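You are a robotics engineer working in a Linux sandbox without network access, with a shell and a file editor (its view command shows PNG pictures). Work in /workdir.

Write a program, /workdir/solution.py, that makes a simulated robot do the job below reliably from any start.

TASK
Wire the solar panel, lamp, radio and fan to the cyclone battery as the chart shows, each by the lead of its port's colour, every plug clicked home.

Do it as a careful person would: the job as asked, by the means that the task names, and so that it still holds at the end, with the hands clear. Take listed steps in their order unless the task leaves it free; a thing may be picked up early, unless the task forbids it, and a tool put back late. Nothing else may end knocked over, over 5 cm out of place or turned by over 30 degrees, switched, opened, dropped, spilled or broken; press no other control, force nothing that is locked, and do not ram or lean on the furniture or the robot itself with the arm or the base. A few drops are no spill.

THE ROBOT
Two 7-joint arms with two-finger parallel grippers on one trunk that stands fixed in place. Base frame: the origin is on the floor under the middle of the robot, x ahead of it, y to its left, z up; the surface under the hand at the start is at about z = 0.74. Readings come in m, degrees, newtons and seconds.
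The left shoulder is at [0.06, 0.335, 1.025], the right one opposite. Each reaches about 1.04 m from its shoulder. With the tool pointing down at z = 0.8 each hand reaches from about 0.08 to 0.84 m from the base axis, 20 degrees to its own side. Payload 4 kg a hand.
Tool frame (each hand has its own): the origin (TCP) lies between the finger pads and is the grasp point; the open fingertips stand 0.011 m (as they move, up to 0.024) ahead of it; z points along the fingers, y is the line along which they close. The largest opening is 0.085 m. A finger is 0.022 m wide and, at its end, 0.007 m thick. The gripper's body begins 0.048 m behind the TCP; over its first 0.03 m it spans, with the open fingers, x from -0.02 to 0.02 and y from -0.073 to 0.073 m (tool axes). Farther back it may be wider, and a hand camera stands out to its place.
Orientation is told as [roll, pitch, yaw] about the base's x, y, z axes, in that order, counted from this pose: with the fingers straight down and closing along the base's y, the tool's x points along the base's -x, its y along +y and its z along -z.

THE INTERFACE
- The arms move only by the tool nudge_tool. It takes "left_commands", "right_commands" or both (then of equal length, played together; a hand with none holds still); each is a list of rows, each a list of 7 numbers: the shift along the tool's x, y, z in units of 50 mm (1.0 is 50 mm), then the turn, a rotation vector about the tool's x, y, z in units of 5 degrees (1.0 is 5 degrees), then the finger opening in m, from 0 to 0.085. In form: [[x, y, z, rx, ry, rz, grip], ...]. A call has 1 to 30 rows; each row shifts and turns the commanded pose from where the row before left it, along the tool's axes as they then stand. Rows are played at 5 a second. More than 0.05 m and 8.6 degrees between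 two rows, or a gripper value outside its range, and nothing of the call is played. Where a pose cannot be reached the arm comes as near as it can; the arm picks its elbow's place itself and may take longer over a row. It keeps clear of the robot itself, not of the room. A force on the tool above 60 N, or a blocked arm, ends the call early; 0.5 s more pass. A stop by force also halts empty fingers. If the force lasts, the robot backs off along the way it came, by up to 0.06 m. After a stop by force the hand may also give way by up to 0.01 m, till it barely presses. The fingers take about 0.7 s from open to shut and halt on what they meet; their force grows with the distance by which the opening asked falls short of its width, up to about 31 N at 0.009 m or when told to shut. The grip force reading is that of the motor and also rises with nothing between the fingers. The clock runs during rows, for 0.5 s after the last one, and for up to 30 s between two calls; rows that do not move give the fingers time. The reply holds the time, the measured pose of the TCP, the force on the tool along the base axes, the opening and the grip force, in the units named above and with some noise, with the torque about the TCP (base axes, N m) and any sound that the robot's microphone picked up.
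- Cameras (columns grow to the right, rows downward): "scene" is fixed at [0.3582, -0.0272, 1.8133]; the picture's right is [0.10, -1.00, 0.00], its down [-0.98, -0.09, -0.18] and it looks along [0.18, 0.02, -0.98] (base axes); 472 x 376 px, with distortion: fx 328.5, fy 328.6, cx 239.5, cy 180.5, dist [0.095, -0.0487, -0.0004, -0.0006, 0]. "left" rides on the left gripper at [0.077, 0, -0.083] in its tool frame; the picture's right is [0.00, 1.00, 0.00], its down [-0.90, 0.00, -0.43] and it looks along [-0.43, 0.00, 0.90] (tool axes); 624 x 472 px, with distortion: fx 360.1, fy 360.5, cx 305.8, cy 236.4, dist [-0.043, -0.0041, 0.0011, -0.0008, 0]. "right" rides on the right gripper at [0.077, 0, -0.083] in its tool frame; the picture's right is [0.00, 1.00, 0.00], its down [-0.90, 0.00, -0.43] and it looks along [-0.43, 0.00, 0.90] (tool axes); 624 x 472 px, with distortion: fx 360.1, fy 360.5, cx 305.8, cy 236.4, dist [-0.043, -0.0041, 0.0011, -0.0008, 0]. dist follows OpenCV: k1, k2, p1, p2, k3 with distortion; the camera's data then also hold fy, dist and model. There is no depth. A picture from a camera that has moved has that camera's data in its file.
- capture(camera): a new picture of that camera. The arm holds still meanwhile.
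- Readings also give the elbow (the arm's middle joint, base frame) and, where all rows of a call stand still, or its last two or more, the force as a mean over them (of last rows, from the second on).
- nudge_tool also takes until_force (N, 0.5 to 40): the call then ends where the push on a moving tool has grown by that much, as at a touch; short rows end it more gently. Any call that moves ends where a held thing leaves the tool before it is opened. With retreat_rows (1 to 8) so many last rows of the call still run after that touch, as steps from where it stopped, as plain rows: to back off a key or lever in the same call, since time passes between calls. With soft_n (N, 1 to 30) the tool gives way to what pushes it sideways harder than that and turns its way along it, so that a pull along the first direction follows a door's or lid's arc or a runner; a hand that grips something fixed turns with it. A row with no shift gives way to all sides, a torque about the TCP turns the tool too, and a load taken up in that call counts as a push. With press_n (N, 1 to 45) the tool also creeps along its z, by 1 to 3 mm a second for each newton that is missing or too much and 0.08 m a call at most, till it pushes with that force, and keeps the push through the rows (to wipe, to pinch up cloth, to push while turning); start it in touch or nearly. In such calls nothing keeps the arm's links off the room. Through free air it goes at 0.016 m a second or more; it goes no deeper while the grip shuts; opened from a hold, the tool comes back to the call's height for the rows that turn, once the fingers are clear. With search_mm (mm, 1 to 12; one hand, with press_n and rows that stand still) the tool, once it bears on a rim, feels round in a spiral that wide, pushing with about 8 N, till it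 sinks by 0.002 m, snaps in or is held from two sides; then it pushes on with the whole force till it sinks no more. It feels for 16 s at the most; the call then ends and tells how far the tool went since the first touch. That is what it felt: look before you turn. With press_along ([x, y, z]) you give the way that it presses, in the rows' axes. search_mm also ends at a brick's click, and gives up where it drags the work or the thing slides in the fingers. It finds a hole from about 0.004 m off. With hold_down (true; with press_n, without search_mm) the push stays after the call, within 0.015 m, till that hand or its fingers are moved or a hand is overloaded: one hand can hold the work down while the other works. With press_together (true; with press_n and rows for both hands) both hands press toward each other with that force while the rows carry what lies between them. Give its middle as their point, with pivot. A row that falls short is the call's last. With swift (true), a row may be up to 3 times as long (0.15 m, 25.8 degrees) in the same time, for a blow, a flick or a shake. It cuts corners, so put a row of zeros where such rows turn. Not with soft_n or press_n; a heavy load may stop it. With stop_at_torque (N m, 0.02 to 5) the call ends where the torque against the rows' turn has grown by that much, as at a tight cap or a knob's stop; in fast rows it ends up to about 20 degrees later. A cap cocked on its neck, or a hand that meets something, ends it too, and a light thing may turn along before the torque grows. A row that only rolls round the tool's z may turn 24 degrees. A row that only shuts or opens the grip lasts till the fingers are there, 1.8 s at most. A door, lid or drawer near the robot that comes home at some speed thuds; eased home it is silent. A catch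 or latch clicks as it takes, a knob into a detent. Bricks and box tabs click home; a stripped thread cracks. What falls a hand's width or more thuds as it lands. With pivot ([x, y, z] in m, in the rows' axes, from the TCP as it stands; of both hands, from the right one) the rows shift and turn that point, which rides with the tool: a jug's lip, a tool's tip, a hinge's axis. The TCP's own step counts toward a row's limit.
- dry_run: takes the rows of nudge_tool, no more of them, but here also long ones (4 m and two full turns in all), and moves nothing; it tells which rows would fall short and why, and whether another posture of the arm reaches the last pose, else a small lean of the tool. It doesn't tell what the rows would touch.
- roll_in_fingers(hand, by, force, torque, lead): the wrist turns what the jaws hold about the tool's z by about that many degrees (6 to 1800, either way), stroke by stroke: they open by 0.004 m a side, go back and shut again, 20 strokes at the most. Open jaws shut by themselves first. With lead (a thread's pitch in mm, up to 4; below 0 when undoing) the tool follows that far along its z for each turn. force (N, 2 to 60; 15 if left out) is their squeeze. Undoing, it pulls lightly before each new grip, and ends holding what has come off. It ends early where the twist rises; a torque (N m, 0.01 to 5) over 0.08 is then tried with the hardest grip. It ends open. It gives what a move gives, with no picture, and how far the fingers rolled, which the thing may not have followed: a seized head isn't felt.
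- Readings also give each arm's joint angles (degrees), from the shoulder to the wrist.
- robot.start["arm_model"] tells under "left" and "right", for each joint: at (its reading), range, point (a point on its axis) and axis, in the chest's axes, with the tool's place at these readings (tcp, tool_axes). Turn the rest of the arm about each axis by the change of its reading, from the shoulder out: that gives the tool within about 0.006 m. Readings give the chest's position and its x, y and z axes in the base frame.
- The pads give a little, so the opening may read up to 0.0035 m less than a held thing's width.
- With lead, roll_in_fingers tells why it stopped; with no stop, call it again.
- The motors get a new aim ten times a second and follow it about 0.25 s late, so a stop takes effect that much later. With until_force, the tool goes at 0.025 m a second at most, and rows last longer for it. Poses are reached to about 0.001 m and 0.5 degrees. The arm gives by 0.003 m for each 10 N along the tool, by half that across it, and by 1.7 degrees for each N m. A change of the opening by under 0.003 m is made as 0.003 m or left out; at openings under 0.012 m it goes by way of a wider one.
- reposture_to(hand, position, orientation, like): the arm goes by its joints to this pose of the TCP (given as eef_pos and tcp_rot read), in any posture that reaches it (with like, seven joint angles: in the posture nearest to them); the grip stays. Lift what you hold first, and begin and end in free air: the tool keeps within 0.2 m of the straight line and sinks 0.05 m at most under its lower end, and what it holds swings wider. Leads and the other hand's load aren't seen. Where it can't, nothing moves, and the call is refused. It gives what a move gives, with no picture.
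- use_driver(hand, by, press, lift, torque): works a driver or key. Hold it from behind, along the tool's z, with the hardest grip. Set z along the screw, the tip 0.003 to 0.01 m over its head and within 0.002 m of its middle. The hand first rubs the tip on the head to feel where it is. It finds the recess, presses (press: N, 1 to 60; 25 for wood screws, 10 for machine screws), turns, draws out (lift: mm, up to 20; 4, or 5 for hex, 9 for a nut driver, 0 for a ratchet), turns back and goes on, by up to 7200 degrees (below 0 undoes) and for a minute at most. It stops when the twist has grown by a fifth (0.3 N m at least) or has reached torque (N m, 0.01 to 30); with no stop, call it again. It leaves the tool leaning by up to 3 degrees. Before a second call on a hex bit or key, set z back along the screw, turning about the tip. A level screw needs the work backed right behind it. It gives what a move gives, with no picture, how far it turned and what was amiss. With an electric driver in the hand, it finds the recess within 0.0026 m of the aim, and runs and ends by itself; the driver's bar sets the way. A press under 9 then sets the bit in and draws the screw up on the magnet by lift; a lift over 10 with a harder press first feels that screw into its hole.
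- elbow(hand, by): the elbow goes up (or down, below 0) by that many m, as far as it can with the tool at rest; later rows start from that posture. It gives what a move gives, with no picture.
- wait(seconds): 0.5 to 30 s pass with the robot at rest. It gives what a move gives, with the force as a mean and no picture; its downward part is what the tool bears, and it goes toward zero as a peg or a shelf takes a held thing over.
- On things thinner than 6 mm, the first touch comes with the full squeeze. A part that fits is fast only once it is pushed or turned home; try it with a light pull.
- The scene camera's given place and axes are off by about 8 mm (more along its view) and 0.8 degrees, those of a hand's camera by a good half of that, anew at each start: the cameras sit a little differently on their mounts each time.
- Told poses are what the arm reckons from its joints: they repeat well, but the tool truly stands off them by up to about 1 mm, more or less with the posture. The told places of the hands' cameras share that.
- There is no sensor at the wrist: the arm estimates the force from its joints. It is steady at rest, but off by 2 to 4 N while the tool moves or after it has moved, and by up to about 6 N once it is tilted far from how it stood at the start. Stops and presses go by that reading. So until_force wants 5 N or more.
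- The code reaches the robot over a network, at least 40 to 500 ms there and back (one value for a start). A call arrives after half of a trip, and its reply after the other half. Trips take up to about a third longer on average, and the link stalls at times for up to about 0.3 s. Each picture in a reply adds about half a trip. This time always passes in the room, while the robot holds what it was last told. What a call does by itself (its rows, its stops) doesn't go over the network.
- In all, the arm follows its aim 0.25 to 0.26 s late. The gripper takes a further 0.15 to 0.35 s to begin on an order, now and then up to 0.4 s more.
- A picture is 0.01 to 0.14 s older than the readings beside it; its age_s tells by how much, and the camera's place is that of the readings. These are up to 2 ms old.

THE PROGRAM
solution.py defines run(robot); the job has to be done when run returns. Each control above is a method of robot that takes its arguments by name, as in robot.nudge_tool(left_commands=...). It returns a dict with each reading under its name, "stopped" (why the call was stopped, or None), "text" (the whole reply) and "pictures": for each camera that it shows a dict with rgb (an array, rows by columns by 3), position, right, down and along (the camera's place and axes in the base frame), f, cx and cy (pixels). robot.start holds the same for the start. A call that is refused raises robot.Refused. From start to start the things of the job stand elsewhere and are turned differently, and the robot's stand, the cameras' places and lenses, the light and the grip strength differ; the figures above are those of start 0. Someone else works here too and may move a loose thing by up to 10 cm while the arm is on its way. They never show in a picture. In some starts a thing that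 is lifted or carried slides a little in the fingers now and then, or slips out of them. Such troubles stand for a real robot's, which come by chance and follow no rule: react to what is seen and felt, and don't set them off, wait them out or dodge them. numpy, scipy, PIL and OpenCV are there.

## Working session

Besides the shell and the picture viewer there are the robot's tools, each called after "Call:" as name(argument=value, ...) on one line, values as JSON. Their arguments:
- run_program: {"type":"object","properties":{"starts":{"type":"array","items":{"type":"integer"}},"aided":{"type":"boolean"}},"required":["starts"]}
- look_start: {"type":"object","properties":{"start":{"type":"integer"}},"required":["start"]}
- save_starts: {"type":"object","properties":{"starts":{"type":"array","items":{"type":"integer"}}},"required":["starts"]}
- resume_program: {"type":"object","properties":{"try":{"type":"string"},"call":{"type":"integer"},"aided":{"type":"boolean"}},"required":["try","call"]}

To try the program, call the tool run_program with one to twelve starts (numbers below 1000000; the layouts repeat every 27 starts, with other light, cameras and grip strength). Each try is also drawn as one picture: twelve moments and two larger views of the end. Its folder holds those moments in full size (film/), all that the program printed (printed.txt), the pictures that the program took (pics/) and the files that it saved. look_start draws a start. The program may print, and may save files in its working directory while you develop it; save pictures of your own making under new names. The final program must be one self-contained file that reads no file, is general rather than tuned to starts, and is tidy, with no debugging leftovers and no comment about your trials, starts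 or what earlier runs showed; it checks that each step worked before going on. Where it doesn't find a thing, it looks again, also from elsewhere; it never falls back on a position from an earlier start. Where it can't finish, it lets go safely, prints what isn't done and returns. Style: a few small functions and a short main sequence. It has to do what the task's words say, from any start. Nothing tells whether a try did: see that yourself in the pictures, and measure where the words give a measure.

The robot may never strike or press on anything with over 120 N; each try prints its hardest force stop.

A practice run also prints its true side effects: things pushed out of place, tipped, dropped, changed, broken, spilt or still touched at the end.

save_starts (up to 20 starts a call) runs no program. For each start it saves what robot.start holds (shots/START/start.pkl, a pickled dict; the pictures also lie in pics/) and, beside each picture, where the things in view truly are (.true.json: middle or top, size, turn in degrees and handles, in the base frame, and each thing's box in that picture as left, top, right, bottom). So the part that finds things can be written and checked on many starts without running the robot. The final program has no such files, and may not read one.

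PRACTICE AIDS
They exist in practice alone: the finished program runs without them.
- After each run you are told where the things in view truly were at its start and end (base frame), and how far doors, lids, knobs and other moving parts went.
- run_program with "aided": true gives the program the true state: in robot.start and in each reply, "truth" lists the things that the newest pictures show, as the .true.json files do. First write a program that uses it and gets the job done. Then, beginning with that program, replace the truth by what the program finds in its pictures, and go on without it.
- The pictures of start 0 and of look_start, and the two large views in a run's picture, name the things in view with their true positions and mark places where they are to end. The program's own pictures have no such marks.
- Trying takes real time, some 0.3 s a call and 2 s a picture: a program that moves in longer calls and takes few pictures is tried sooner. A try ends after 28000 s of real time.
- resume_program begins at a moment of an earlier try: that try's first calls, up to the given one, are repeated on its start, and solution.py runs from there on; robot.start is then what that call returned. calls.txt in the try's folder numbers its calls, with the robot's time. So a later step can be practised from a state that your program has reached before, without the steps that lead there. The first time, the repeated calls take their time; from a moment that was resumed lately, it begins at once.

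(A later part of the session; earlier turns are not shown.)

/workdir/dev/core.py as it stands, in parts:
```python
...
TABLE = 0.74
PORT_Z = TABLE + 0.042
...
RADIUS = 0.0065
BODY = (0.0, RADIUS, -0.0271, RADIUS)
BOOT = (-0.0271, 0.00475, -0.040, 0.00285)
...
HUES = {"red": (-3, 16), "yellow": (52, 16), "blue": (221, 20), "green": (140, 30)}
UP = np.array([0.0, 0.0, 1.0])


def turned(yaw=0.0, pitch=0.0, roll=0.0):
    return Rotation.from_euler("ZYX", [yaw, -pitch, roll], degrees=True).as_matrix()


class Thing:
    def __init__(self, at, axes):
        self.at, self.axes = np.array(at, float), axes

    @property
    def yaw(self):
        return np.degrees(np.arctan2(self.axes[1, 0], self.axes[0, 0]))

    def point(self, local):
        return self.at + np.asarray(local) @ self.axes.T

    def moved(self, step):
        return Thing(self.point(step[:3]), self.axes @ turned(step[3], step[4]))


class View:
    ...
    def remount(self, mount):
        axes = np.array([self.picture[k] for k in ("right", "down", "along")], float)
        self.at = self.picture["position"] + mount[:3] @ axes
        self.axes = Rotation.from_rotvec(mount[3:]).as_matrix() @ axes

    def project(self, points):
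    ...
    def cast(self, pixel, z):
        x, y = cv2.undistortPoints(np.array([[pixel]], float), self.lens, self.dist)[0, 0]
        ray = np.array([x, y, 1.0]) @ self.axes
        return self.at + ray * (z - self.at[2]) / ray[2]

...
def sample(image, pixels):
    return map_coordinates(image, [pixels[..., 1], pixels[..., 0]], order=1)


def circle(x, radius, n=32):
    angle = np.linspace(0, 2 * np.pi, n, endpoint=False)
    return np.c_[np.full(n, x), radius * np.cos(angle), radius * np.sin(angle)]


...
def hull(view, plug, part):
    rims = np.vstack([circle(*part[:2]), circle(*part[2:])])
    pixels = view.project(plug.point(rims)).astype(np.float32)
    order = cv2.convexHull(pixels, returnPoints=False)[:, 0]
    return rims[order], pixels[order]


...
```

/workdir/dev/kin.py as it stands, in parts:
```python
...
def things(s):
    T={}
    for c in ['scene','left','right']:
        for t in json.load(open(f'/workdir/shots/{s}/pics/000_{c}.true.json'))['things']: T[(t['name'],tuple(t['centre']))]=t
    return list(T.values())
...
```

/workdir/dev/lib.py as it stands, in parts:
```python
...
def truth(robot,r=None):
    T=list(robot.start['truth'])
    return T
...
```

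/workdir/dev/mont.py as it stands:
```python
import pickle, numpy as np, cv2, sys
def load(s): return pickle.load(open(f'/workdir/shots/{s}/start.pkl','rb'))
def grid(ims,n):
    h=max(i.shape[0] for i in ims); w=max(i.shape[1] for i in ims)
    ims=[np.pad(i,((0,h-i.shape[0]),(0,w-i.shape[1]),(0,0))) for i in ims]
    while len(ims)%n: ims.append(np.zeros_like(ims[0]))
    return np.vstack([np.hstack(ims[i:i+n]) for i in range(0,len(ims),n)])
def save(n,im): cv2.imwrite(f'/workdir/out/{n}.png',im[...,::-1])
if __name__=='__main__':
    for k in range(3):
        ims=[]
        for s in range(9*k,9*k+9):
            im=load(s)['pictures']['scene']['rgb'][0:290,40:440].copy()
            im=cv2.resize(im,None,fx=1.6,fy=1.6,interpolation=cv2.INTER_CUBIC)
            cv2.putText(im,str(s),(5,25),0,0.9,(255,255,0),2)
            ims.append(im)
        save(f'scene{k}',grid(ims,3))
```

View /workdir/out/a.png

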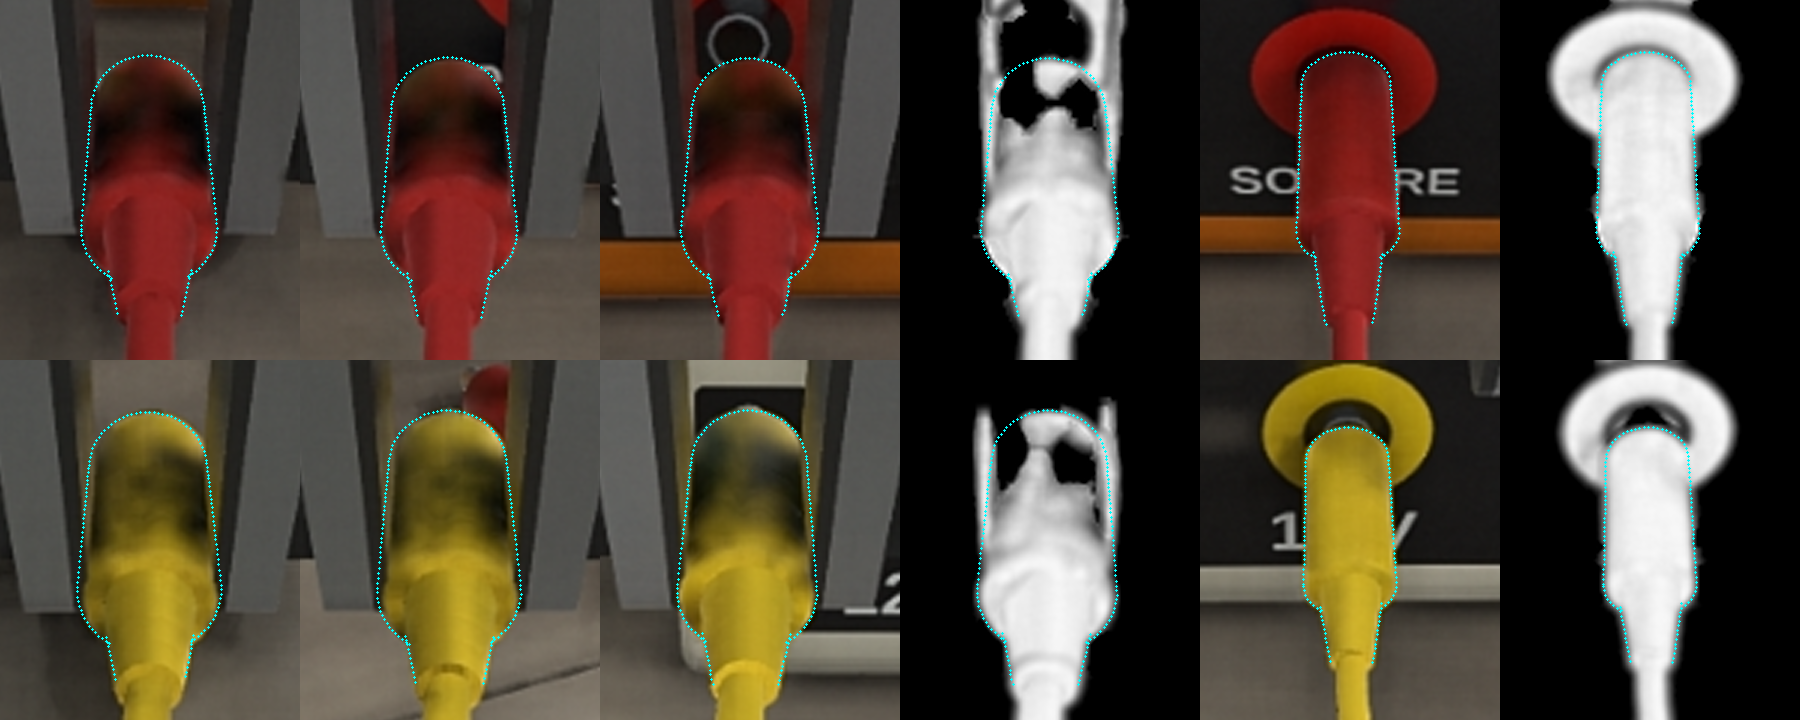

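```bash
cd /workdir; df -h /workdir | tail -1; python3 - <<'E'
core=open('dev/core.py').read()
rest='''

# ---------------------------------------------------------------- finding things

def find_rings(view, colour):
    """The free ports of one colour in a picture."""
    tint = view.tint(colour)
    contours, tree = cv2.findContours((tint > 0.5).astype(np.uint8), cv2.RETR_CCOMP, cv2.CHAIN_APPROX_NONE)
    rings = []
    for contour, links in zip(contours, tree[0] if contours else []):
        if links[3] < 0 or len(contour) < 10:
            continue
        guess = Thing(view.cast(contour[:, 0].mean(0), PORT_Z), turned())
        hole, band, plate = (sample(tint, view.project(guess.point(circle(0, r)))).mean() for r in (0.004, 0.0103, 0.018))
        if band - hole - plate > 0.35:
            ring, score = fit(view, tint, ring_outline, guess, [0.03, 0.01, 0.02, 15, 0.1], (4, 3, 2, 2))
            if score > 0.7:
                rings.append(ring)
    return rings


def plug_kernel(yaw):
    """Top view of a plug at 1 mm a pixel, positive on it and negative around it."""
    grid = np.stack(np.meshgrid(*[np.arange(-42, 43)] * 2, indexing="ij"), -1) @ turned(yaw)[:2, :2]
    along, across = grid[..., 0] - 14, np.abs(grid[..., 1])
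    half = np.interp(along, [-53, -40, -27.5, -27, 0], [2, 2.5, 4.5, 6.5, 6.5], left=-9, right=-9)
    inside = across < half - 0.5
    around = (across > half + 2.5) & (across < 14) & (along > -50) & ((along < 0) | (along > 3)) & (along < 10)
    return (inside / inside.sum() - around / around.sum()).astype(np.float32)


def find_plugs(view, colour, ports):
    """The plugs of one colour that lie on the table in a picture, best first."""
    tint = view.tint(colour)
    middle = view.cast(view.lens[:2, 2], TABLE)
    xs, ys = np.arange(0.18, max(p.at[0] for p in ports), 0.001), middle[1] + np.arange(-0.32, 0.32, 0.001)
    ground = np.stack(np.meshgrid(xs, ys, [TABLE + RADIUS], indexing="ij"), -1)[:, :, 0]
    top = sample(tint, view.project(ground)).astype(np.float32)
    yaws = np.arange(-180, 180, 12)
    scores = np.array([cv2.filter2D(top, -1, plug_kernel(yaw), borderType=cv2.BORDER_CONSTANT) for yaw in yaws])
    plugs = []
    while scores.max() > 0.4:
        k, i, j = np.unravel_index(np.argmax(scores), scores.shape)
        scores[:, max(i - 16, 0):i + 17, max(j - 16, 0):j + 17] = 0
        guess = Thing(ground[i, j], turned(yaws[k])).moved([0.014, 0, 0, 0, 0])
        plug, score = fit(view, tint, plug_outline, guess, LYING, (4, 3, 2, 2))
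        seen_at = view.project(plug.point([-0.02, 0, 0]))
        if score > 0.5 and not any(p.filled and covers(view, p, seen_at) for p in ports):
            plugs.append(plug)
    return plugs


def covers(view, plug, pixel):
    return any(cv2.pointPolygonTest(hull(view, plug, part)[1], tuple(map(float, pixel)), True) > -3 for part in (BODY, BOOT))


# ---------------------------------------------------------------- the arms

def aim(yaw, tilt, roll=0.0):
    """Tool axes: fingers down, leaning their tips forward by tilt toward yaw."""
    return turned(yaw, tilt, roll) @ FINGERS_DOWN


class Arm:
    def __init__(self, robot, side):
        self.robot, self.side = robot, side
        self.out = 1 if side == "left" else -1
        self.mount = np.zeros(6)
        self.grip = OPEN
        self.read(robot.start)

    def read(self, reply):
        axes = Rotation.from_euler("xyz", reply[self.side + "_tcp_rot"], degrees=True).as_matrix() @ FINGERS_DOWN
        self.tool = Thing(reply[self.side + "_eef_pos"], axes)
        self.width = reply[self.side + "_width"]
        return reply

    def rows(self, start, goal, count):
        turn = Rotation.from_matrix(start.axes.T @ goal.axes).as_rotvec() / count
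        shift = start.axes.T @ (goal.at - start.at) / count
        return [[*map(float, Rotation.from_rotvec(-i * turn).apply(shift) / 0.05), *map(float, np.degrees(turn) / 5), self.grip]
                for i in range(count)]

    def play(self, rows, **options):
        return self.read(self.robot.nudge_tool(**{self.side + "_commands": rows}, **options))

    def move(self, goal, step=0.045, **options):
        angle = np.degrees(Rotation.from_matrix(self.tool.axes.T @ goal.axes).magnitude())
        count = int(np.clip(max(np.linalg.norm(goal.at - self.tool.at) / step, angle / 8) + 1, 1, 28))
        return self.play(self.rows(self.tool, goal, count) + [[0] * 6 + [self.grip]] * 2, **options)

    def go(self, goal, step=0.045, within=0.006):
        for _ in range(3):
            stopped = self.move(goal, step)["stopped"]
            if stopped or np.linalg.norm(goal.at - self.tool.at) < within:
                break
        if stopped or np.linalg.norm(goal.at - self.tool.at) > 0.006:
            raise Trouble(f"the {self.side} hand did not get where it was sent")

    def shift(self, by, step=0.045):
        self.move(Thing(self.tool.at + by, self.tool.axes), step)

    def set_grip(self, grip):
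        self.grip = grip
        self.play([[0] * 6 + [grip]] * 3)

    def look(self):
        return View(self.robot.capture(camera=self.side)["pictures"][self.side], self.mount)

    def reaches(self, goals):
        rows = [self.rows(a, b, 1)[0] for a, b in zip([self.tool] + goals, goals)]
        return "short" not in self.robot.dry_run(**{self.side + "_commands": rows})["text"]

    def park(self):
        if self.tool.at[2] < HIGH - 0.01:
            self.shift((HIGH - self.tool.at[2]) * UP)
        goal = Thing([0.38, self.out * 0.55, HIGH + 0.03], aim(self.out * 50, 0))
        self.read(self.robot.reposture_to(hand=self.side, position=list(goal.at), orientation=[0, 0, self.out * 50], like=ELBOW_OUT))
        self.parked = True


def spare_reach(arm, tool):
    """How far the wrist stays from the nearest and the farthest place that the arm can hold it."""
    span = np.linalg.norm(tool.point([0, 0, -WRIST]) - SHOULDER * [1, arm.out, 1])
    return min(span - 0.255, 0.70 - span)


def viewpoint(target, axes, distance, off=8.0):
    """The tool pose whose camera has target that far off, off degrees from its axis away from the fingers."""
    angle = np.radians(off - CAMERA_TILT)
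    return Thing(target - axes @ (CAMERA + distance * np.array([np.sin(angle), 0, np.cos(angle)])), axes)


def carrying(held, place):
    """The tool pose that brings a thing, held at that pose in the tool's frame, to place."""
    axes = place.axes @ held.axes.T
    return Thing(place.at - axes @ held.at, axes)


def seen_from(tool, thing):
    return Thing((thing.at - tool.at) @ tool.axes, tool.axes.T @ thing.axes)


def grasp(plug, tilt, back=0.0245, clear=0.0015):
    """The tool pose with the fingers' lowest corner that far behind the plug's front and over the table."""
    axes = aim(plug.yaw, tilt)
    corner = plug.point([-back, 0, 0])
    return Thing([*corner[:2], TABLE + clear] - axes @ FINGER_HEEL, axes)


class Bench:
    """The two arms and what is known of the ports."""

    def __init__(self, robot):
        self.arms = [Arm(robot, side) for side in ("left", "right")]
        self.ports = []

    @property
    def front(self):
        return min((port.at[0] for port in self.ports), default=0.42)

    def arm_for(self, *tools):
        own = self.arms[int(np.mean([tool.at[1] for tool in tools]) < 0)]
        return max(self.arms, key=lambda arm: (min(0.01, *(spare_reach(arm, tool) for tool in tools)), arm is own))

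    def bring(self, arm, goal, grip):
        """Takes an empty hand to goal, clear of the devices, with the other arm out of the way."""
        for other in self.arms:
            if other is not arm and not other.parked:
                self.clear(other)
                other.park()
        arm.grip = grip
        if arm.parked:
            arm.parked = False
            arm.go(Thing([min(goal.at[0], self.front - 0.07), goal.at[1], HIGH], goal.axes), within=0.02)
        elif np.linalg.norm(goal.at[:2] - arm.tool.at[:2]) > 0.06:
            self.clear(arm)
            arm.move(Thing([min(goal.at[0], self.front - 0.07), goal.at[1], max(goal.at[2], LOW)], goal.axes))
        arm.go(goal)

    def clear(self, arm):
        by = np.array([min(0, self.front - 0.07 - arm.tool.at[0]), 0, max(0, LOW - arm.tool.at[2])])
        if np.linalg.norm(by) > 0.005 and arm.tool.at[2] < HIGH - 0.02:
            arm.shift(by)

    def twin(self, port):
        return next(p for p in self.ports if p.colour == port.colour and p is not port)


# ---------------------------------------------------------------- the steps

class Trouble(Exception):
    """A step did not work out."""


class Port(Thing):
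    def __init__(self, ring, colour):
        super().__init__(ring.at, ring.axes)
        self.colour, self.filled, self.on_battery = colour, False, False

    def __str__(self):
        return f"{self.colour} port of the {'battery' if self.on_battery else CHART[self.colour]}"


def find_ports(bench):
    """Looks along the row until two ports of each colour are known."""
    ports = []
    for x, y, tilt in SURVEY:
        arm = bench.arms[int(y < 0)]
        bench.bring(arm, Thing([x, y, HIGH], aim(0, tilt)), OPEN)
        view = arm.look()
        for colour in CHART:
            for ring in find_rings(view, colour):
                ring.at = view.cast(view.project(ring.at), PORT_Z)
                ports = [p for p in ports if p.colour != colour or np.linalg.norm(p.at - ring.at) > 0.05] + [Port(ring, colour)]
        if all(sum(p.colour == colour for p in ports) == 2 for colour in CHART):
            middle = np.mean([p.at for p in ports], axis=0)
            for colour in CHART:
                min((p for p in ports if p.colour == colour), key=lambda p: np.linalg.norm(p.at - middle)).on_battery = True
            return ports
    raise Trouble("not all eight ports were found")


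def calibrate(bench, arm):
    """Finds how the hand's camera really sits, from the battery's ports seen from several sides."""
    ports = [p for p in bench.ports if p.on_battery]
    middle = np.mean([p.at for p in ports], axis=0)
    sights = []
    for yaw, tilt, roll, distance in CALIBRATION:
        goal = viewpoint(middle, aim(arm.out * yaw, tilt, arm.out * roll), distance)
        if sights:
            arm.move(goal)
        else:
            bench.bring(arm, goal, OPEN)
        view = arm.look()
        for i, port in enumerate(ports):
            sights += [(view, i, view.axes @ (ring.at - view.at)) for ring in find_rings(view, port.colour)
                       if np.linalg.norm(ring.at - port.at) < 0.05]

    def misfit(x):
        errors = [x[:6] / [0.004, 0.004, 0.012, 0.006, 0.006, 0.006], [(x[6] - PORT_Z) / 0.0005]]
        for view, i, seen in sights:
            view.remount(x[:6])
            due = view.axes @ ([*x[7 + 2 * i:9 + 2 * i], x[6]] - view.at)
            errors.append(np.r_[(due[:2] / due[2] - seen[:2] / seen[2]) / 0.0012, (due[2] / seen[2] - 1) / 0.01])
        return np.concatenate(errors)

    best = least_squares(misfit, np.r_[np.zeros(6), PORT_Z, np.ravel([p.at[:2] for p in ports])], loss="soft_l1", x_scale="jac")
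    if len(sights) < 12 or np.percentile(np.abs(best.fun), 90) > 3:
        raise Trouble(f"the {arm.side} camera could not be calibrated")
    arm.mount = best.x[:6]
    return best


def update_port(bench, view, port):
    """Takes the port's pose from a picture; tells whether it was seen."""
    twin = bench.twin(port)
    rings = [r for r in find_rings(view, port.colour)
             if np.linalg.norm(r.at - port.at) < min(0.13, np.linalg.norm(r.at - twin.at))]
    if rings:
        guess = Thing(view.cast(view.project(rings[0].at), PORT_Z), rings[0].axes)
        ring, _ = fit(view, view.tint(port.colour), ring_outline, guess, [0.01, 0.01, 0.0007, 10, 0.1], (2, 2))
        port.at, port.axes = ring.at, turned(ring.yaw)
    return bool(rings)


def look_at_port(bench, port):
    for yaw, distance in ((0, 0.2), (20, 0.28), (-20, 0.28)):
        goal = viewpoint(port.at, aim(yaw, 12), distance, off=4)
        arm = bench.arm_for(goal)
        bench.bring(arm, goal, 0.0)
        if update_port(bench, arm.look(), port):
            return
    raise Trouble(f"the {port} was not found")


def back_up(bench, ports):
    """Slides a device against the rail behind it, so that it stands firm and square for the plugs."""
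    before = ports[0].at
    look_at_port(bench, ports[0])
    spot = np.mean([p.at for p in ports], axis=0) if len(ports) == 1 else ports[0].point([0, -np.sign(ports[0].at[1] - ports[1].at[1]) * 0.0235, 0])
    for tilt in (20, 15, 10, 5):
        axes = aim(0, tilt)
        start = Thing(spot - axes @ FINGER_TOE - [0.012, 0, 0], axes)
        arm = bench.arm_for(start)
        if spare_reach(arm, start) > 0:
            break
    bench.bring(arm, Thing(start.at + [-0.01, 0, 0.04], axes), 0.0)
    arm.go(start)
    arm.move(Thing(start.at + [0.055, 0, 0], axes), 0.005, until_force=30)
    arm.shift([-0.025, 0, 0.02])
    for port in ports:
        port.at = port.at + [arm.tool.at[0] - start.at[0] + 0.013, 0, 0]
    look_at_port(bench, ports[0])


def find_plug(bench, port):
    """The loose plug that belongs to a port, with the picture that shows it."""
    twin = bench.twin(port)
    toward = np.sign(twin.at[1] - port.at[1])
    best = None
    for dx, dy, yaw in SEARCH:
        goal = viewpoint(np.array([bench.front - dx, port.at[1] + toward * dy, TABLE]), aim(yaw, 0), 0.3, off=10)
        arm = bench.arm_for(goal)
        bench.bring(arm, goal, OPEN)
        view = arm.look()
        plugs = sorted(find_plugs(view, port.colour, bench.ports), key=lambda plug: toward * plug.at[1])
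        if plugs:
            best = plugs[0], view
            if twin.filled or len(plugs) > 1 or toward * (2 * plugs[0].at[1] - port.at[1] - twin.at[1]) < 0:
                break
    if best is None:
        raise Trouble(f"no loose {port.colour} plug was found")
    return best


def lookout(bench, port):
    """Where a held plug waits so that the camera sees both it and the port."""
    toward = np.sign(bench.twin(port).at[1] - port.at[1])
    return port.moved([-0.045, toward * 0.03, 0.03, 0, 0])


def choose_grasp(bench, plug, port):
    """The arm and tilt that reach both the plug and its port."""
    for tilt in (20, 17) if port.on_battery or port.colour == "blue" else (20, 15, 10, 5):
        tool = grasp(plug, tilt)
        held = seen_from(tool, plug)
        tools = [tool, tool.moved([0, 0, -HOVER, 0, 0]), carrying(held, lookout(bench, port)), carrying(held, port.moved([-0.02, 0, 0, 0, 0]))]
        arm = bench.arm_for(*tools)
        if min(spare_reach(arm, t) for t in tools) > 0:
            return arm, tilt
    raise Trouble("no arm reaches both the plug and its port")


def pick(bench, arm, plug, colour, tilt):
    """Takes a plug off the table; gives its pose in the tool's frame."""
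    bench.bring(arm, grasp(plug, tilt).moved([0, 0, -HOVER, 0, 0]), AJAR)
    view = arm.look()
    plug, score = fit(view, view.tint(colour), plug_outline, plug, LYING, (12, 6, 3, 2))
    if score < 0.5:
        raise Trouble(f"the {colour} plug is no longer where it was seen")
    tool = grasp(plug, tilt)
    arm.go(tool.moved([0, 0, -0.02, 0, 0]), within=0.001)
    arm.move(tool, 0.005, until_force=8)
    arm.set_grip(0.0)
    if not 0.011 < arm.width < 0.0148:
        raise Trouble(f"the fingers did not shut on the {colour} plug alone")
    held = seen_from(arm.tool, Thing(plug.at, turned(yaw_of(arm.tool))))
    held.at[1] = 0
    return held


def yaw_of(tool):
    return np.degrees(np.arctan2(-tool.axes[0, 1], tool.axes[1, 1]))


def insert(bench, arm, held, port):
    """Carries the held plug to its port and pushes it in; tells whether it clicked."""
    wait = carrying(held, lookout(bench, port))
    x = min(arm.tool.at[0], wait.at[0], bench.front - 0.065)
    arm.move(Thing([x, arm.tool.at[1], wait.at[2]], arm.tool.axes), 0.02)
    arm.go(wait, 0.02)
    view = arm.look()
    if arm.width < 0.008:
        raise Trouble(f"the {port.colour} plug slipped out of the fingers")
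    plug, score = fit(view, view.tint(port.colour), plug_outline, Thing(arm.tool.point(held.at), arm.tool.axes @ held.axes), HELD)
    held = seen_from(arm.tool, plug)
    if not update_port(bench, view, port):
        raise Trouble(f"the {port} is not where it was seen")
    arm.go(carrying(held, port.moved([-0.016, 0, 0, 0, 0])), 0.02, within=0.0008)
    arm.look()
    reply = arm.move(carrying(held, port.moved([0.014, 0, 0, 0, 0])), 0.003, until_force=32)
    return "snap" in str(reply.get("heard"))


def let_go(arm):
    arm.set_grip(AJAR + 0.005)
    arm.move(arm.tool.moved([0, 0, -HOVER, 0, 0]), 0.02)


def gap(arm, port):
    """How far the plug in a port stands out from home."""
    view = arm.look()
    plug, score = fit(view, view.tint(port.colour), plug_outline, port, [0.005, 0.001, 0.001, 3, 3])
    return -seen_from(port, plug).at[0] if score > 0.4 else np.inf


def plug_in(bench, port):
    plug, view = find_plug(bench, port)
    arm, tilt = choose_grasp(bench, plug, port)
    try:
        held = pick(bench, arm, plug, port.colour, tilt)
        clicked = insert(bench, arm, held, port)
    finally:
        let_go(arm)
    port.filled = gap(arm, port) < 0.003 or clicked


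def run(robot):
    bench = Bench(robot)
    for arm in bench.arms:
        arm.park()
    bench.ports = find_ports(bench)
    for arm in bench.arms[::-1]:
        calibrate(bench, arm)
    back_up(bench, [p for colour in ("red", "green") for p in bench.ports if p.on_battery and p.colour == colour] + [p for p in bench.ports if p.on_battery and p.colour in ("yellow", "blue")])
    for port in sorted(bench.ports, key=lambda p: p.at[1]):
        if not port.on_battery:
            back_up(bench, [port])
    for colour in CHART:
        ports = sorted((p for p in bench.ports if p.colour == colour), key=lambda p: p.on_battery)
        for port in ports * 2:
            if not port.filled:
                try:
                    plug_in(bench, port)
                except Trouble as trouble:
                    print(trouble)
    for arm in bench.arms:
        bench.clear(arm)
        arm.park()
    print("not done:", [str(p) for p in bench.ports if not p.filled])
'''
consts='''UP = np.array([0.0, 0.0, 1.0])
CHART = {"red": "solar panel", "yellow": "lamp", "blue": "radio", "green": "fan"}
LYING = [0.01, 0.01, 0.0005, 10, 1]
HELD = [0.002, 0.002, 0.0015, 1, 4]
FINGERS_DOWN = np.diag([-1.0, 1.0, -1.0])
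FINGER_HEEL = np.array([0.011, 0, 0.024])
FINGER_TOE = np.array([-0.011, 0, 0.024])
CAMERA, CAMERA_TILT = np.array([0.077, 0, -0.083]), 25.5
SHOULDER, WRIST = np.array([0.06, 0.335, 1.025]), 0.31
ELBOW_OUT = [-45, 45, -55, 90, 45, 80, 100]
OPEN, AJAR = 0.085, 0.02
HIGH, LOW, HOVER = 1.05, 0.85, 0.05
SURVEY = [(0.35, 0.2, 15), (0.35, -0.2, 15), (0.38, -0.36, 12), (0.38, 0.36, 12), (0.42, 0.1, 20), (0.42, -0.1, 20), (0.3, -0.1, 10), (0.3, 0.1, 10)]
CALIBRATION = [(0, 15, 0, 0.28), (40, 20, 0, 0.24), (-30, 15, 0, 0.24), (0, 33, 0, 0.23), (0, 20, 28, 0.24), (0, 12, -20, 0.24), (0, 22, 0, 0.19)]
SEARCH = [(0.11, 0.02, 0), (0.14, 0.12, 15), (0.14, -0.08, -15), (0.22, 0.05, 0)]
'''
open('dev/main.py','w').write(core.replace("UP = np.array([0.0, 0.0, 1.0])\n",consts)+rest)
E
cat > dev/wrap.py <<'E'
"""Development wrapper: runs dev/main.py and logs its steps against the truth."""
import sys, pickle, time, functools, shutil, numpy as np
sys.path.insert(0,'/workdir/dev')
import main as M
np.set_printoptions(suppress=True,linewidth=200,precision=1)
S=dict(n=0,t=0,truth=[],depth=0,pic=None); EV=[]
def log(*a):
    with open('log.txt','a') as f: print(f"{S['n']:3d} {S['t']:5.0f}"+' '*(1+2*S['depth'])+' '.join(map(str,a)),file=f)
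def fmt(v):
    if isinstance(v,M.Port): return f"<{v.colour}{'B' if v.on_battery else 'D'} {v.at*1e3} {v.yaw:.1f}>"
    if isinstance(v,M.Thing): return f"<{v.at*1e3} {v.yaw:.1f}>"
    if isinstance(v,M.Arm): return v.side
    if isinstance(v,(M.Bench,M.View)): return ''
    if isinstance(v,(list,tuple)): return '('+' '.join(map(fmt,v))+')'
    if isinstance(v,float): return f'{v:.4f}'
    if hasattr(v,'fun'): return f"mount {v.x[:3]*1e3} {np.degrees(v.x[3:6]).round(2).tolist()} z {v.x[6]*1e3:.1f} n {len(v.fun)//3-2} p90 {np.percentile(np.abs(v.fun),90):.2f}"
    return str(v)[:60]
class Proxy:
    def __init__(s,r): s._r=r; s.start=r.start; s.Refused=r.Refused; S['truth']=r.start.get('truth',[])
    def __getattr__(s,name):
        def call(**kw):
            S['n']+=1
            try: r=getattr(s._r,name)(**kw)
            except s.Refused as e: log('.REFUSED',name,e); S['n']-=1; raise
            S['t']=r.get('time_s',S['t']); S['truth']=r.get('truth',S['truth'])
            h=kw.get('hand') or kw.get('camera') or ('left' if 'left_commands' in kw else 'right')
            if name=='capture': S['pic']=f"{S['n']:03d}_{h}"; log('.pic',S['pic'])
            elif name=='dry_run': log('.dry',r['text'][:200])
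            else:
                extra=[l[:150] for l in r['text'].split('\n') if not l.startswith(('left_','right_','chest','time','left joints','right joints')) and 'as much as was asked' not in l]
                log('.'+name[:5],h[0],np.array(r[h+'_eef_pos'])*1e3,r[h+'_tcp_rot'],'F',r[h+'_wrist_force'],'w',r[h+'_width'],'q',np.round(r[h+'_joint angles']).astype(int).tolist(),{k:v for k,v in kw.items() if 'commands' not in k and name=='nudge_tool'} or '','STOP' if r['stopped'] else '',*(['!!']+extra if extra else []))
            EV.append(('call',S['n'],name,{k:v for k,v in r.items() if k not in('pictures',)}))
            return r
        return call
def true_plug(at,colour=None):
    best=None
    for t in S['truth']:
        if t['name'].endswith(' plug') and (colour is None or t['name'].startswith(colour)):
            R=M.turned(t['yaw']+90,90-t['tilt']); T=M.Thing(np.array(t['centre'])+R[:,0]*.015,R)
            if best is None or np.linalg.norm(T.at-at)<np.linalg.norm(best[0].at-at): best=(T,t)
    return best
fit0=M.fit
def fit(view,tint,outline,guess,spread,*a):
    th,sc=fit0(view,tint,outline,guess,spread,*a)
    if outline is M.plug_outline:
        tp=true_plug(th.at); d=M.seen_from(guess,th)
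        pitch=np.degrees(np.arcsin(th.axes[2,0]))
        log('~fit',fmt(th),f'pitch {pitch:.1f} score {sc:.2f} moved',d.at*1e3,*(['| err',M.seen_from(tp[0],th).at*1e3,f"yaw {th.yaw-tp[0].yaw:.0f} tilt {tp[1]['tilt']}"] if tp else []))
        EV.append(('fit',S['n'],S['pic'],view.at,view.axes,guess.at,guess.axes,spread,th.at,th.axes,sc,tp and tp[1]))
    return th,sc
M.fit=fit
def traced(f):
    @functools.wraps(f)
    def g(*a,**k):
        log('>'+f.__name__,*map(fmt,a)); S['depth']+=1
        try: r=f(*a,**k)
        except M.Trouble as e: S['depth']-=1; log('<'+f.__name__,'TROUBLE',e); raise
        S['depth']-=1; log('<'+f.__name__,fmt(r),*[fmt(x) for x in a if isinstance(x,M.Port)]); return r
    return g
QUIET='turned sample circle normals ring_outline hull plug_outline edge_offsets fit find_rings plug_kernel covers aim spare_reach viewpoint carrying seen_from grasp lookout yaw_of run'.split()
import types
for n,f in list(vars(M).items()):
    if isinstance(f,types.FunctionType) and f.__module__=='main' and n not in QUIET+getattr(M,'_Q',[]) and n not in open('/workdir/dev/quiet.txt').read().split(): setattr(M,n,traced(f))
def run(robot):
    shutil.copy('/workdir/dev/main.py','main_used.py'); t=time.time()
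    try: M.run(Proxy(robot))
    finally: pickle.dump(EV,open('events.pkl','wb')); log('real',round(time.time()-t))
E
touch dev/quiet.txt
cat > solution.py <<'E'
import sys; sys.path.insert(0,'/workdir/dev')
from wrap import run
E
cat > dev/t7.py <<'E'
import sys,json,time; sys.path.insert(0,'/workdir/dev')
from main import *
from mont import load
from kin import things
np.set_printoptions(suppress=True,linewidth=200,precision=1)
tot=miss=extra=0; t0=time.time(); R=0
for s in range(0,27,2):
    T=things(s); face=max([t['centre'][0] for t in T if 'plug' not in t['name'] and 'lead' not in t['name']]+[.55])-.05
    for h in('left','right'):
        v=View(load(s)['pictures'][h],np.zeros(6)); P=[Port(Thing([face,0,0],turned()),'red')]
        R+=sum(len(find_rings(v,c)) for c in CHART)
        for c in CHART:
            F=find_plugs(v,c,P); tt=[t for t in T if t['name']==c+' plug']
            for t in tt:
                u=v.project(np.array(t['centre']))
                if 25<u[0]<600 and 25<u[1]<270:
                    tot+=1
                    if not any(np.linalg.norm(f.point([-.015,0,0])-t['centre'])<.02 and abs(f.yaw-t['yaw']-90)<12 for f in F): miss+=1; print('miss',s,h,c,u)
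            for f in F:
                if not any(np.linalg.norm(f.point([-.015,0,0])-t['centre'])<.025 and abs(f.yaw-t['yaw']-90)<15 for t in tt): extra+=1; print('extra',s,h,c,f.at*1e3,round(f.yaw),v.project(f.at))
print(tot,miss,extra,R,time.time()-t0)
E
python3 dev/t7.py
```

```text
/dev/vda        252G  1.6G   80G   2% /
extra 0 left yellow [498.9 198.9 746.5] 173 [338.1 180.9]
extra 0 left yellow [479.6  91.6 746.5] 173 [259.4 167.2]
extra 0 left yellow [591.8 142.2 746.5] -83 [297.6 241.6]
miss 0 left blue [ 68.4 211.5]
extra 0 right red [455.8  14.9 746.5] -2 [422.7 206.3]
extra 0 right red [405.8  20.6 746.5] 176 [430.9 174.9]
miss 0 right yellow [525.8 243.8]
extra 0 right blue [ 532.3 -191.   746.5] 25 [290.6 250.3]
extra 0 right blue [467.6 -82.6 746.5] -158 [359.5 213.3]
extra 0 right green [425.3 -28.8 746.5] 177 [396.7 187.3]
extra 2 left yellow [368.7  70.5 746.5] -171 [264.2  68.1]
extra 2 left yellow [417.7 -27.3 746.5] -172 [177.3 117.4]
extra 2 right yellow [420.8 -45.4 746.5] -149 [521.4 112. ]
extra 2 right blue [ 429.6 -143.2  746.5] 175 [439.9 118.3]
extra 2 right green [373.9 -99.9 746.5] -161 [484.5  68.4]
extra 2 right green [ 394.3 -409.7  746.5] 175 [212.4  86. ]
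extra 4 left yellow [341.7  42.  746.5] -160 [243.9  34.4]
extra 4 left yellow [311.8 155.2 746.5] -172 [357.9   0.4]
extra 4 right yellow [430.2  46.8 746.5] -96 [509.3 157.9]
extra 4 right yellow [430.9  85.6 746.5] 88 [536.4 158.8]
extra 4 right green [334.9 -84.9 746.5] 13 [423.2  81. ]
extra 6 left yellow [390.   93.8 746.5] 163 [268.2  92.2]
extra 6 left green [422.2 -10.2 746.5] 164 [180.9 122.1]
miss 6 right yellow [558.4 144. ]
extra 6 right yellow [550.6  86.  746.5] -97 [466.2 216.3]
miss 8 left blue [ 57.6 188.8]
extra 8 left green [417.1 -25.6 746.5] 164 [185.7 180.2]
miss 8 right yellow [534.9 186.7]
extra 8 right green [416.8 -36.1 746.5] 165 [400.  182.1]
extra 8 right green [ 361.7 -343.6  746.5] 162 [195.3 146.4]
extra 10 left red [323.6 104.2 746.5] 176 [222.2  55.1]
extra 10 left yellow [408.2 120.5 746.5] -163 [240.9 127.5]
extra 10 left yellow [380.5 229.6 746.5] -162 [326.4 104.9]
miss 10 left blue [47.9 72. ]
extra 10 left green [294.1  24.1 746.5] -175 [151.9  28.6]
miss 10 right yellow [586.1 104.9]
extra 10 right yellow [405.8 118.6 746.5] -160 [489.9  99.2]
extra 10 right yellow [493.7 130.4 746.5] -95 [484.8 174.3]
extra 10 right blue [389.2   0.8 746.5] 136 [388.8  81.9]
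extra 10 right green [310.2  24.8 746.5] -166 [418.5   0.7]
miss 12 left blue [ 50.1 151.2]
extra 12 left blue [346.8 -30.5 746.5] -136 [102.3  89.5]
extra 12 right blue [343.7 -27.5 746.5] -137 [427.   60.6]
extra 12 right blue [ 485.2 -150.8  746.5] -107 [315.3 181.8]
extra 14 left red [321.4 397.1 746.5] 163 [481.5  53.9]
extra 14 left yellow [356.1 176.1 746.5] 175 [281.8  85.5]
extra 14 left yellow [449.9 133.9 746.5] 107 [249.8 167.2]
extra 14 right yellow [358.3 162.7 746.5] -163 [532.9  58.6]
extra 14 right blue [348.1 -27.7 746.5] 165 [373.2  45. ]
miss 16 left blue [ 68.7 232.3]
extra 16 left green [436.6 -68.1 746.5] 176 [173.4 186.8]
miss 16 right yellow [577.9 180.6]
extra 16 right blue [ 487.6 -120.6  746.5] 175 [393.3 206.6]
extra 16 right green [ 466.4 -393.4  746.5] 175 [186.4 191.6]
extra 18 left yellow [464.  -23.6 746.5] 95 [285.9 130.9]
extra 18 left blue [ 309.2 -209.6  746.5] -159 [129.6   2.5]
extra 18 right blue [ 322.4 -318.4  746.5] -176 [410.1   0.5]
extra 18 right blue [ 318.9 -207.4  746.5] -171 [514.4   0.1]
extra 18 right green [ 359.7 -437.5  746.5] 160 [296.1  39. ]
extra 20 left red [539.8 374.9 746.5] -96 [423.4 252.7]
miss 20 left blue [ 97.6 205.3]
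miss 20 right yellow [574.7  92.3]
extra 20 right blue [402.1 -40.7 746.5] -172 [411.9 114.1]
extra 20 right blue [ 428.8 -161.6  746.5] -172 [313.7 135.5]
extra 22 left yellow [409.5 134.1 746.5] 150 [246.1 132.2]
extra 22 left yellow [436.2 241.4 746.5] 149 [328.2 152.9]
extra 22 left yellow [549.5 210.  746.5] -84 [304.5 230.6]
miss 22 left blue [ 56.4 150.3]
extra 22 right blue [460.7  -6.5 746.5] 149 [416.3 160.9]
extra 22 right blue [ 403.6 -113.5  746.5] 147 [324.6 108.3]
extra 24 left yellow [387.4 147.3 746.5] 151 [234.6 125.6]
extra 24 left green [418.2  45.9 746.5] 153 [165.4 148.4]
miss 24 right yellow [544.3 184.9]
extra 24 right yellow [374.3 131.7 746.5] 171 [487.4 143.6]
extra 24 right blue [351.4 -80.2 746.5] -162 [338.9 124.8]
extra 24 right blue [ 397.6 -197.1  746.5] -163 [255.4 157.8]
extra 24 right green [ 302.1 -269.1  746.5] 152 [197.2  86.2]
extra 24 right green [403.7  29.6 746.5] 173 [413.7 163.1]
extra 26 left yellow [423.2 123.3 746.5] 161 [251.6 134.7]
extra 26 left blue [457.8 -77.6 746.5] 138 [109.3 161.3]
extra 26 left green [369.3 -21.9 746.5] -175 [136.7  93.1]
extra 26 right blue [454.4 -80.3 746.5] 161 [402.5 170.8]
extra 26 right blue [ 381.7 -182.   746.5] 160 [320.4 107.9]
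extra 26 right green [ 452.9 -330.4  746.5] -173 [197.9 169.3]
178 14 70 18 34.43172216415405
```

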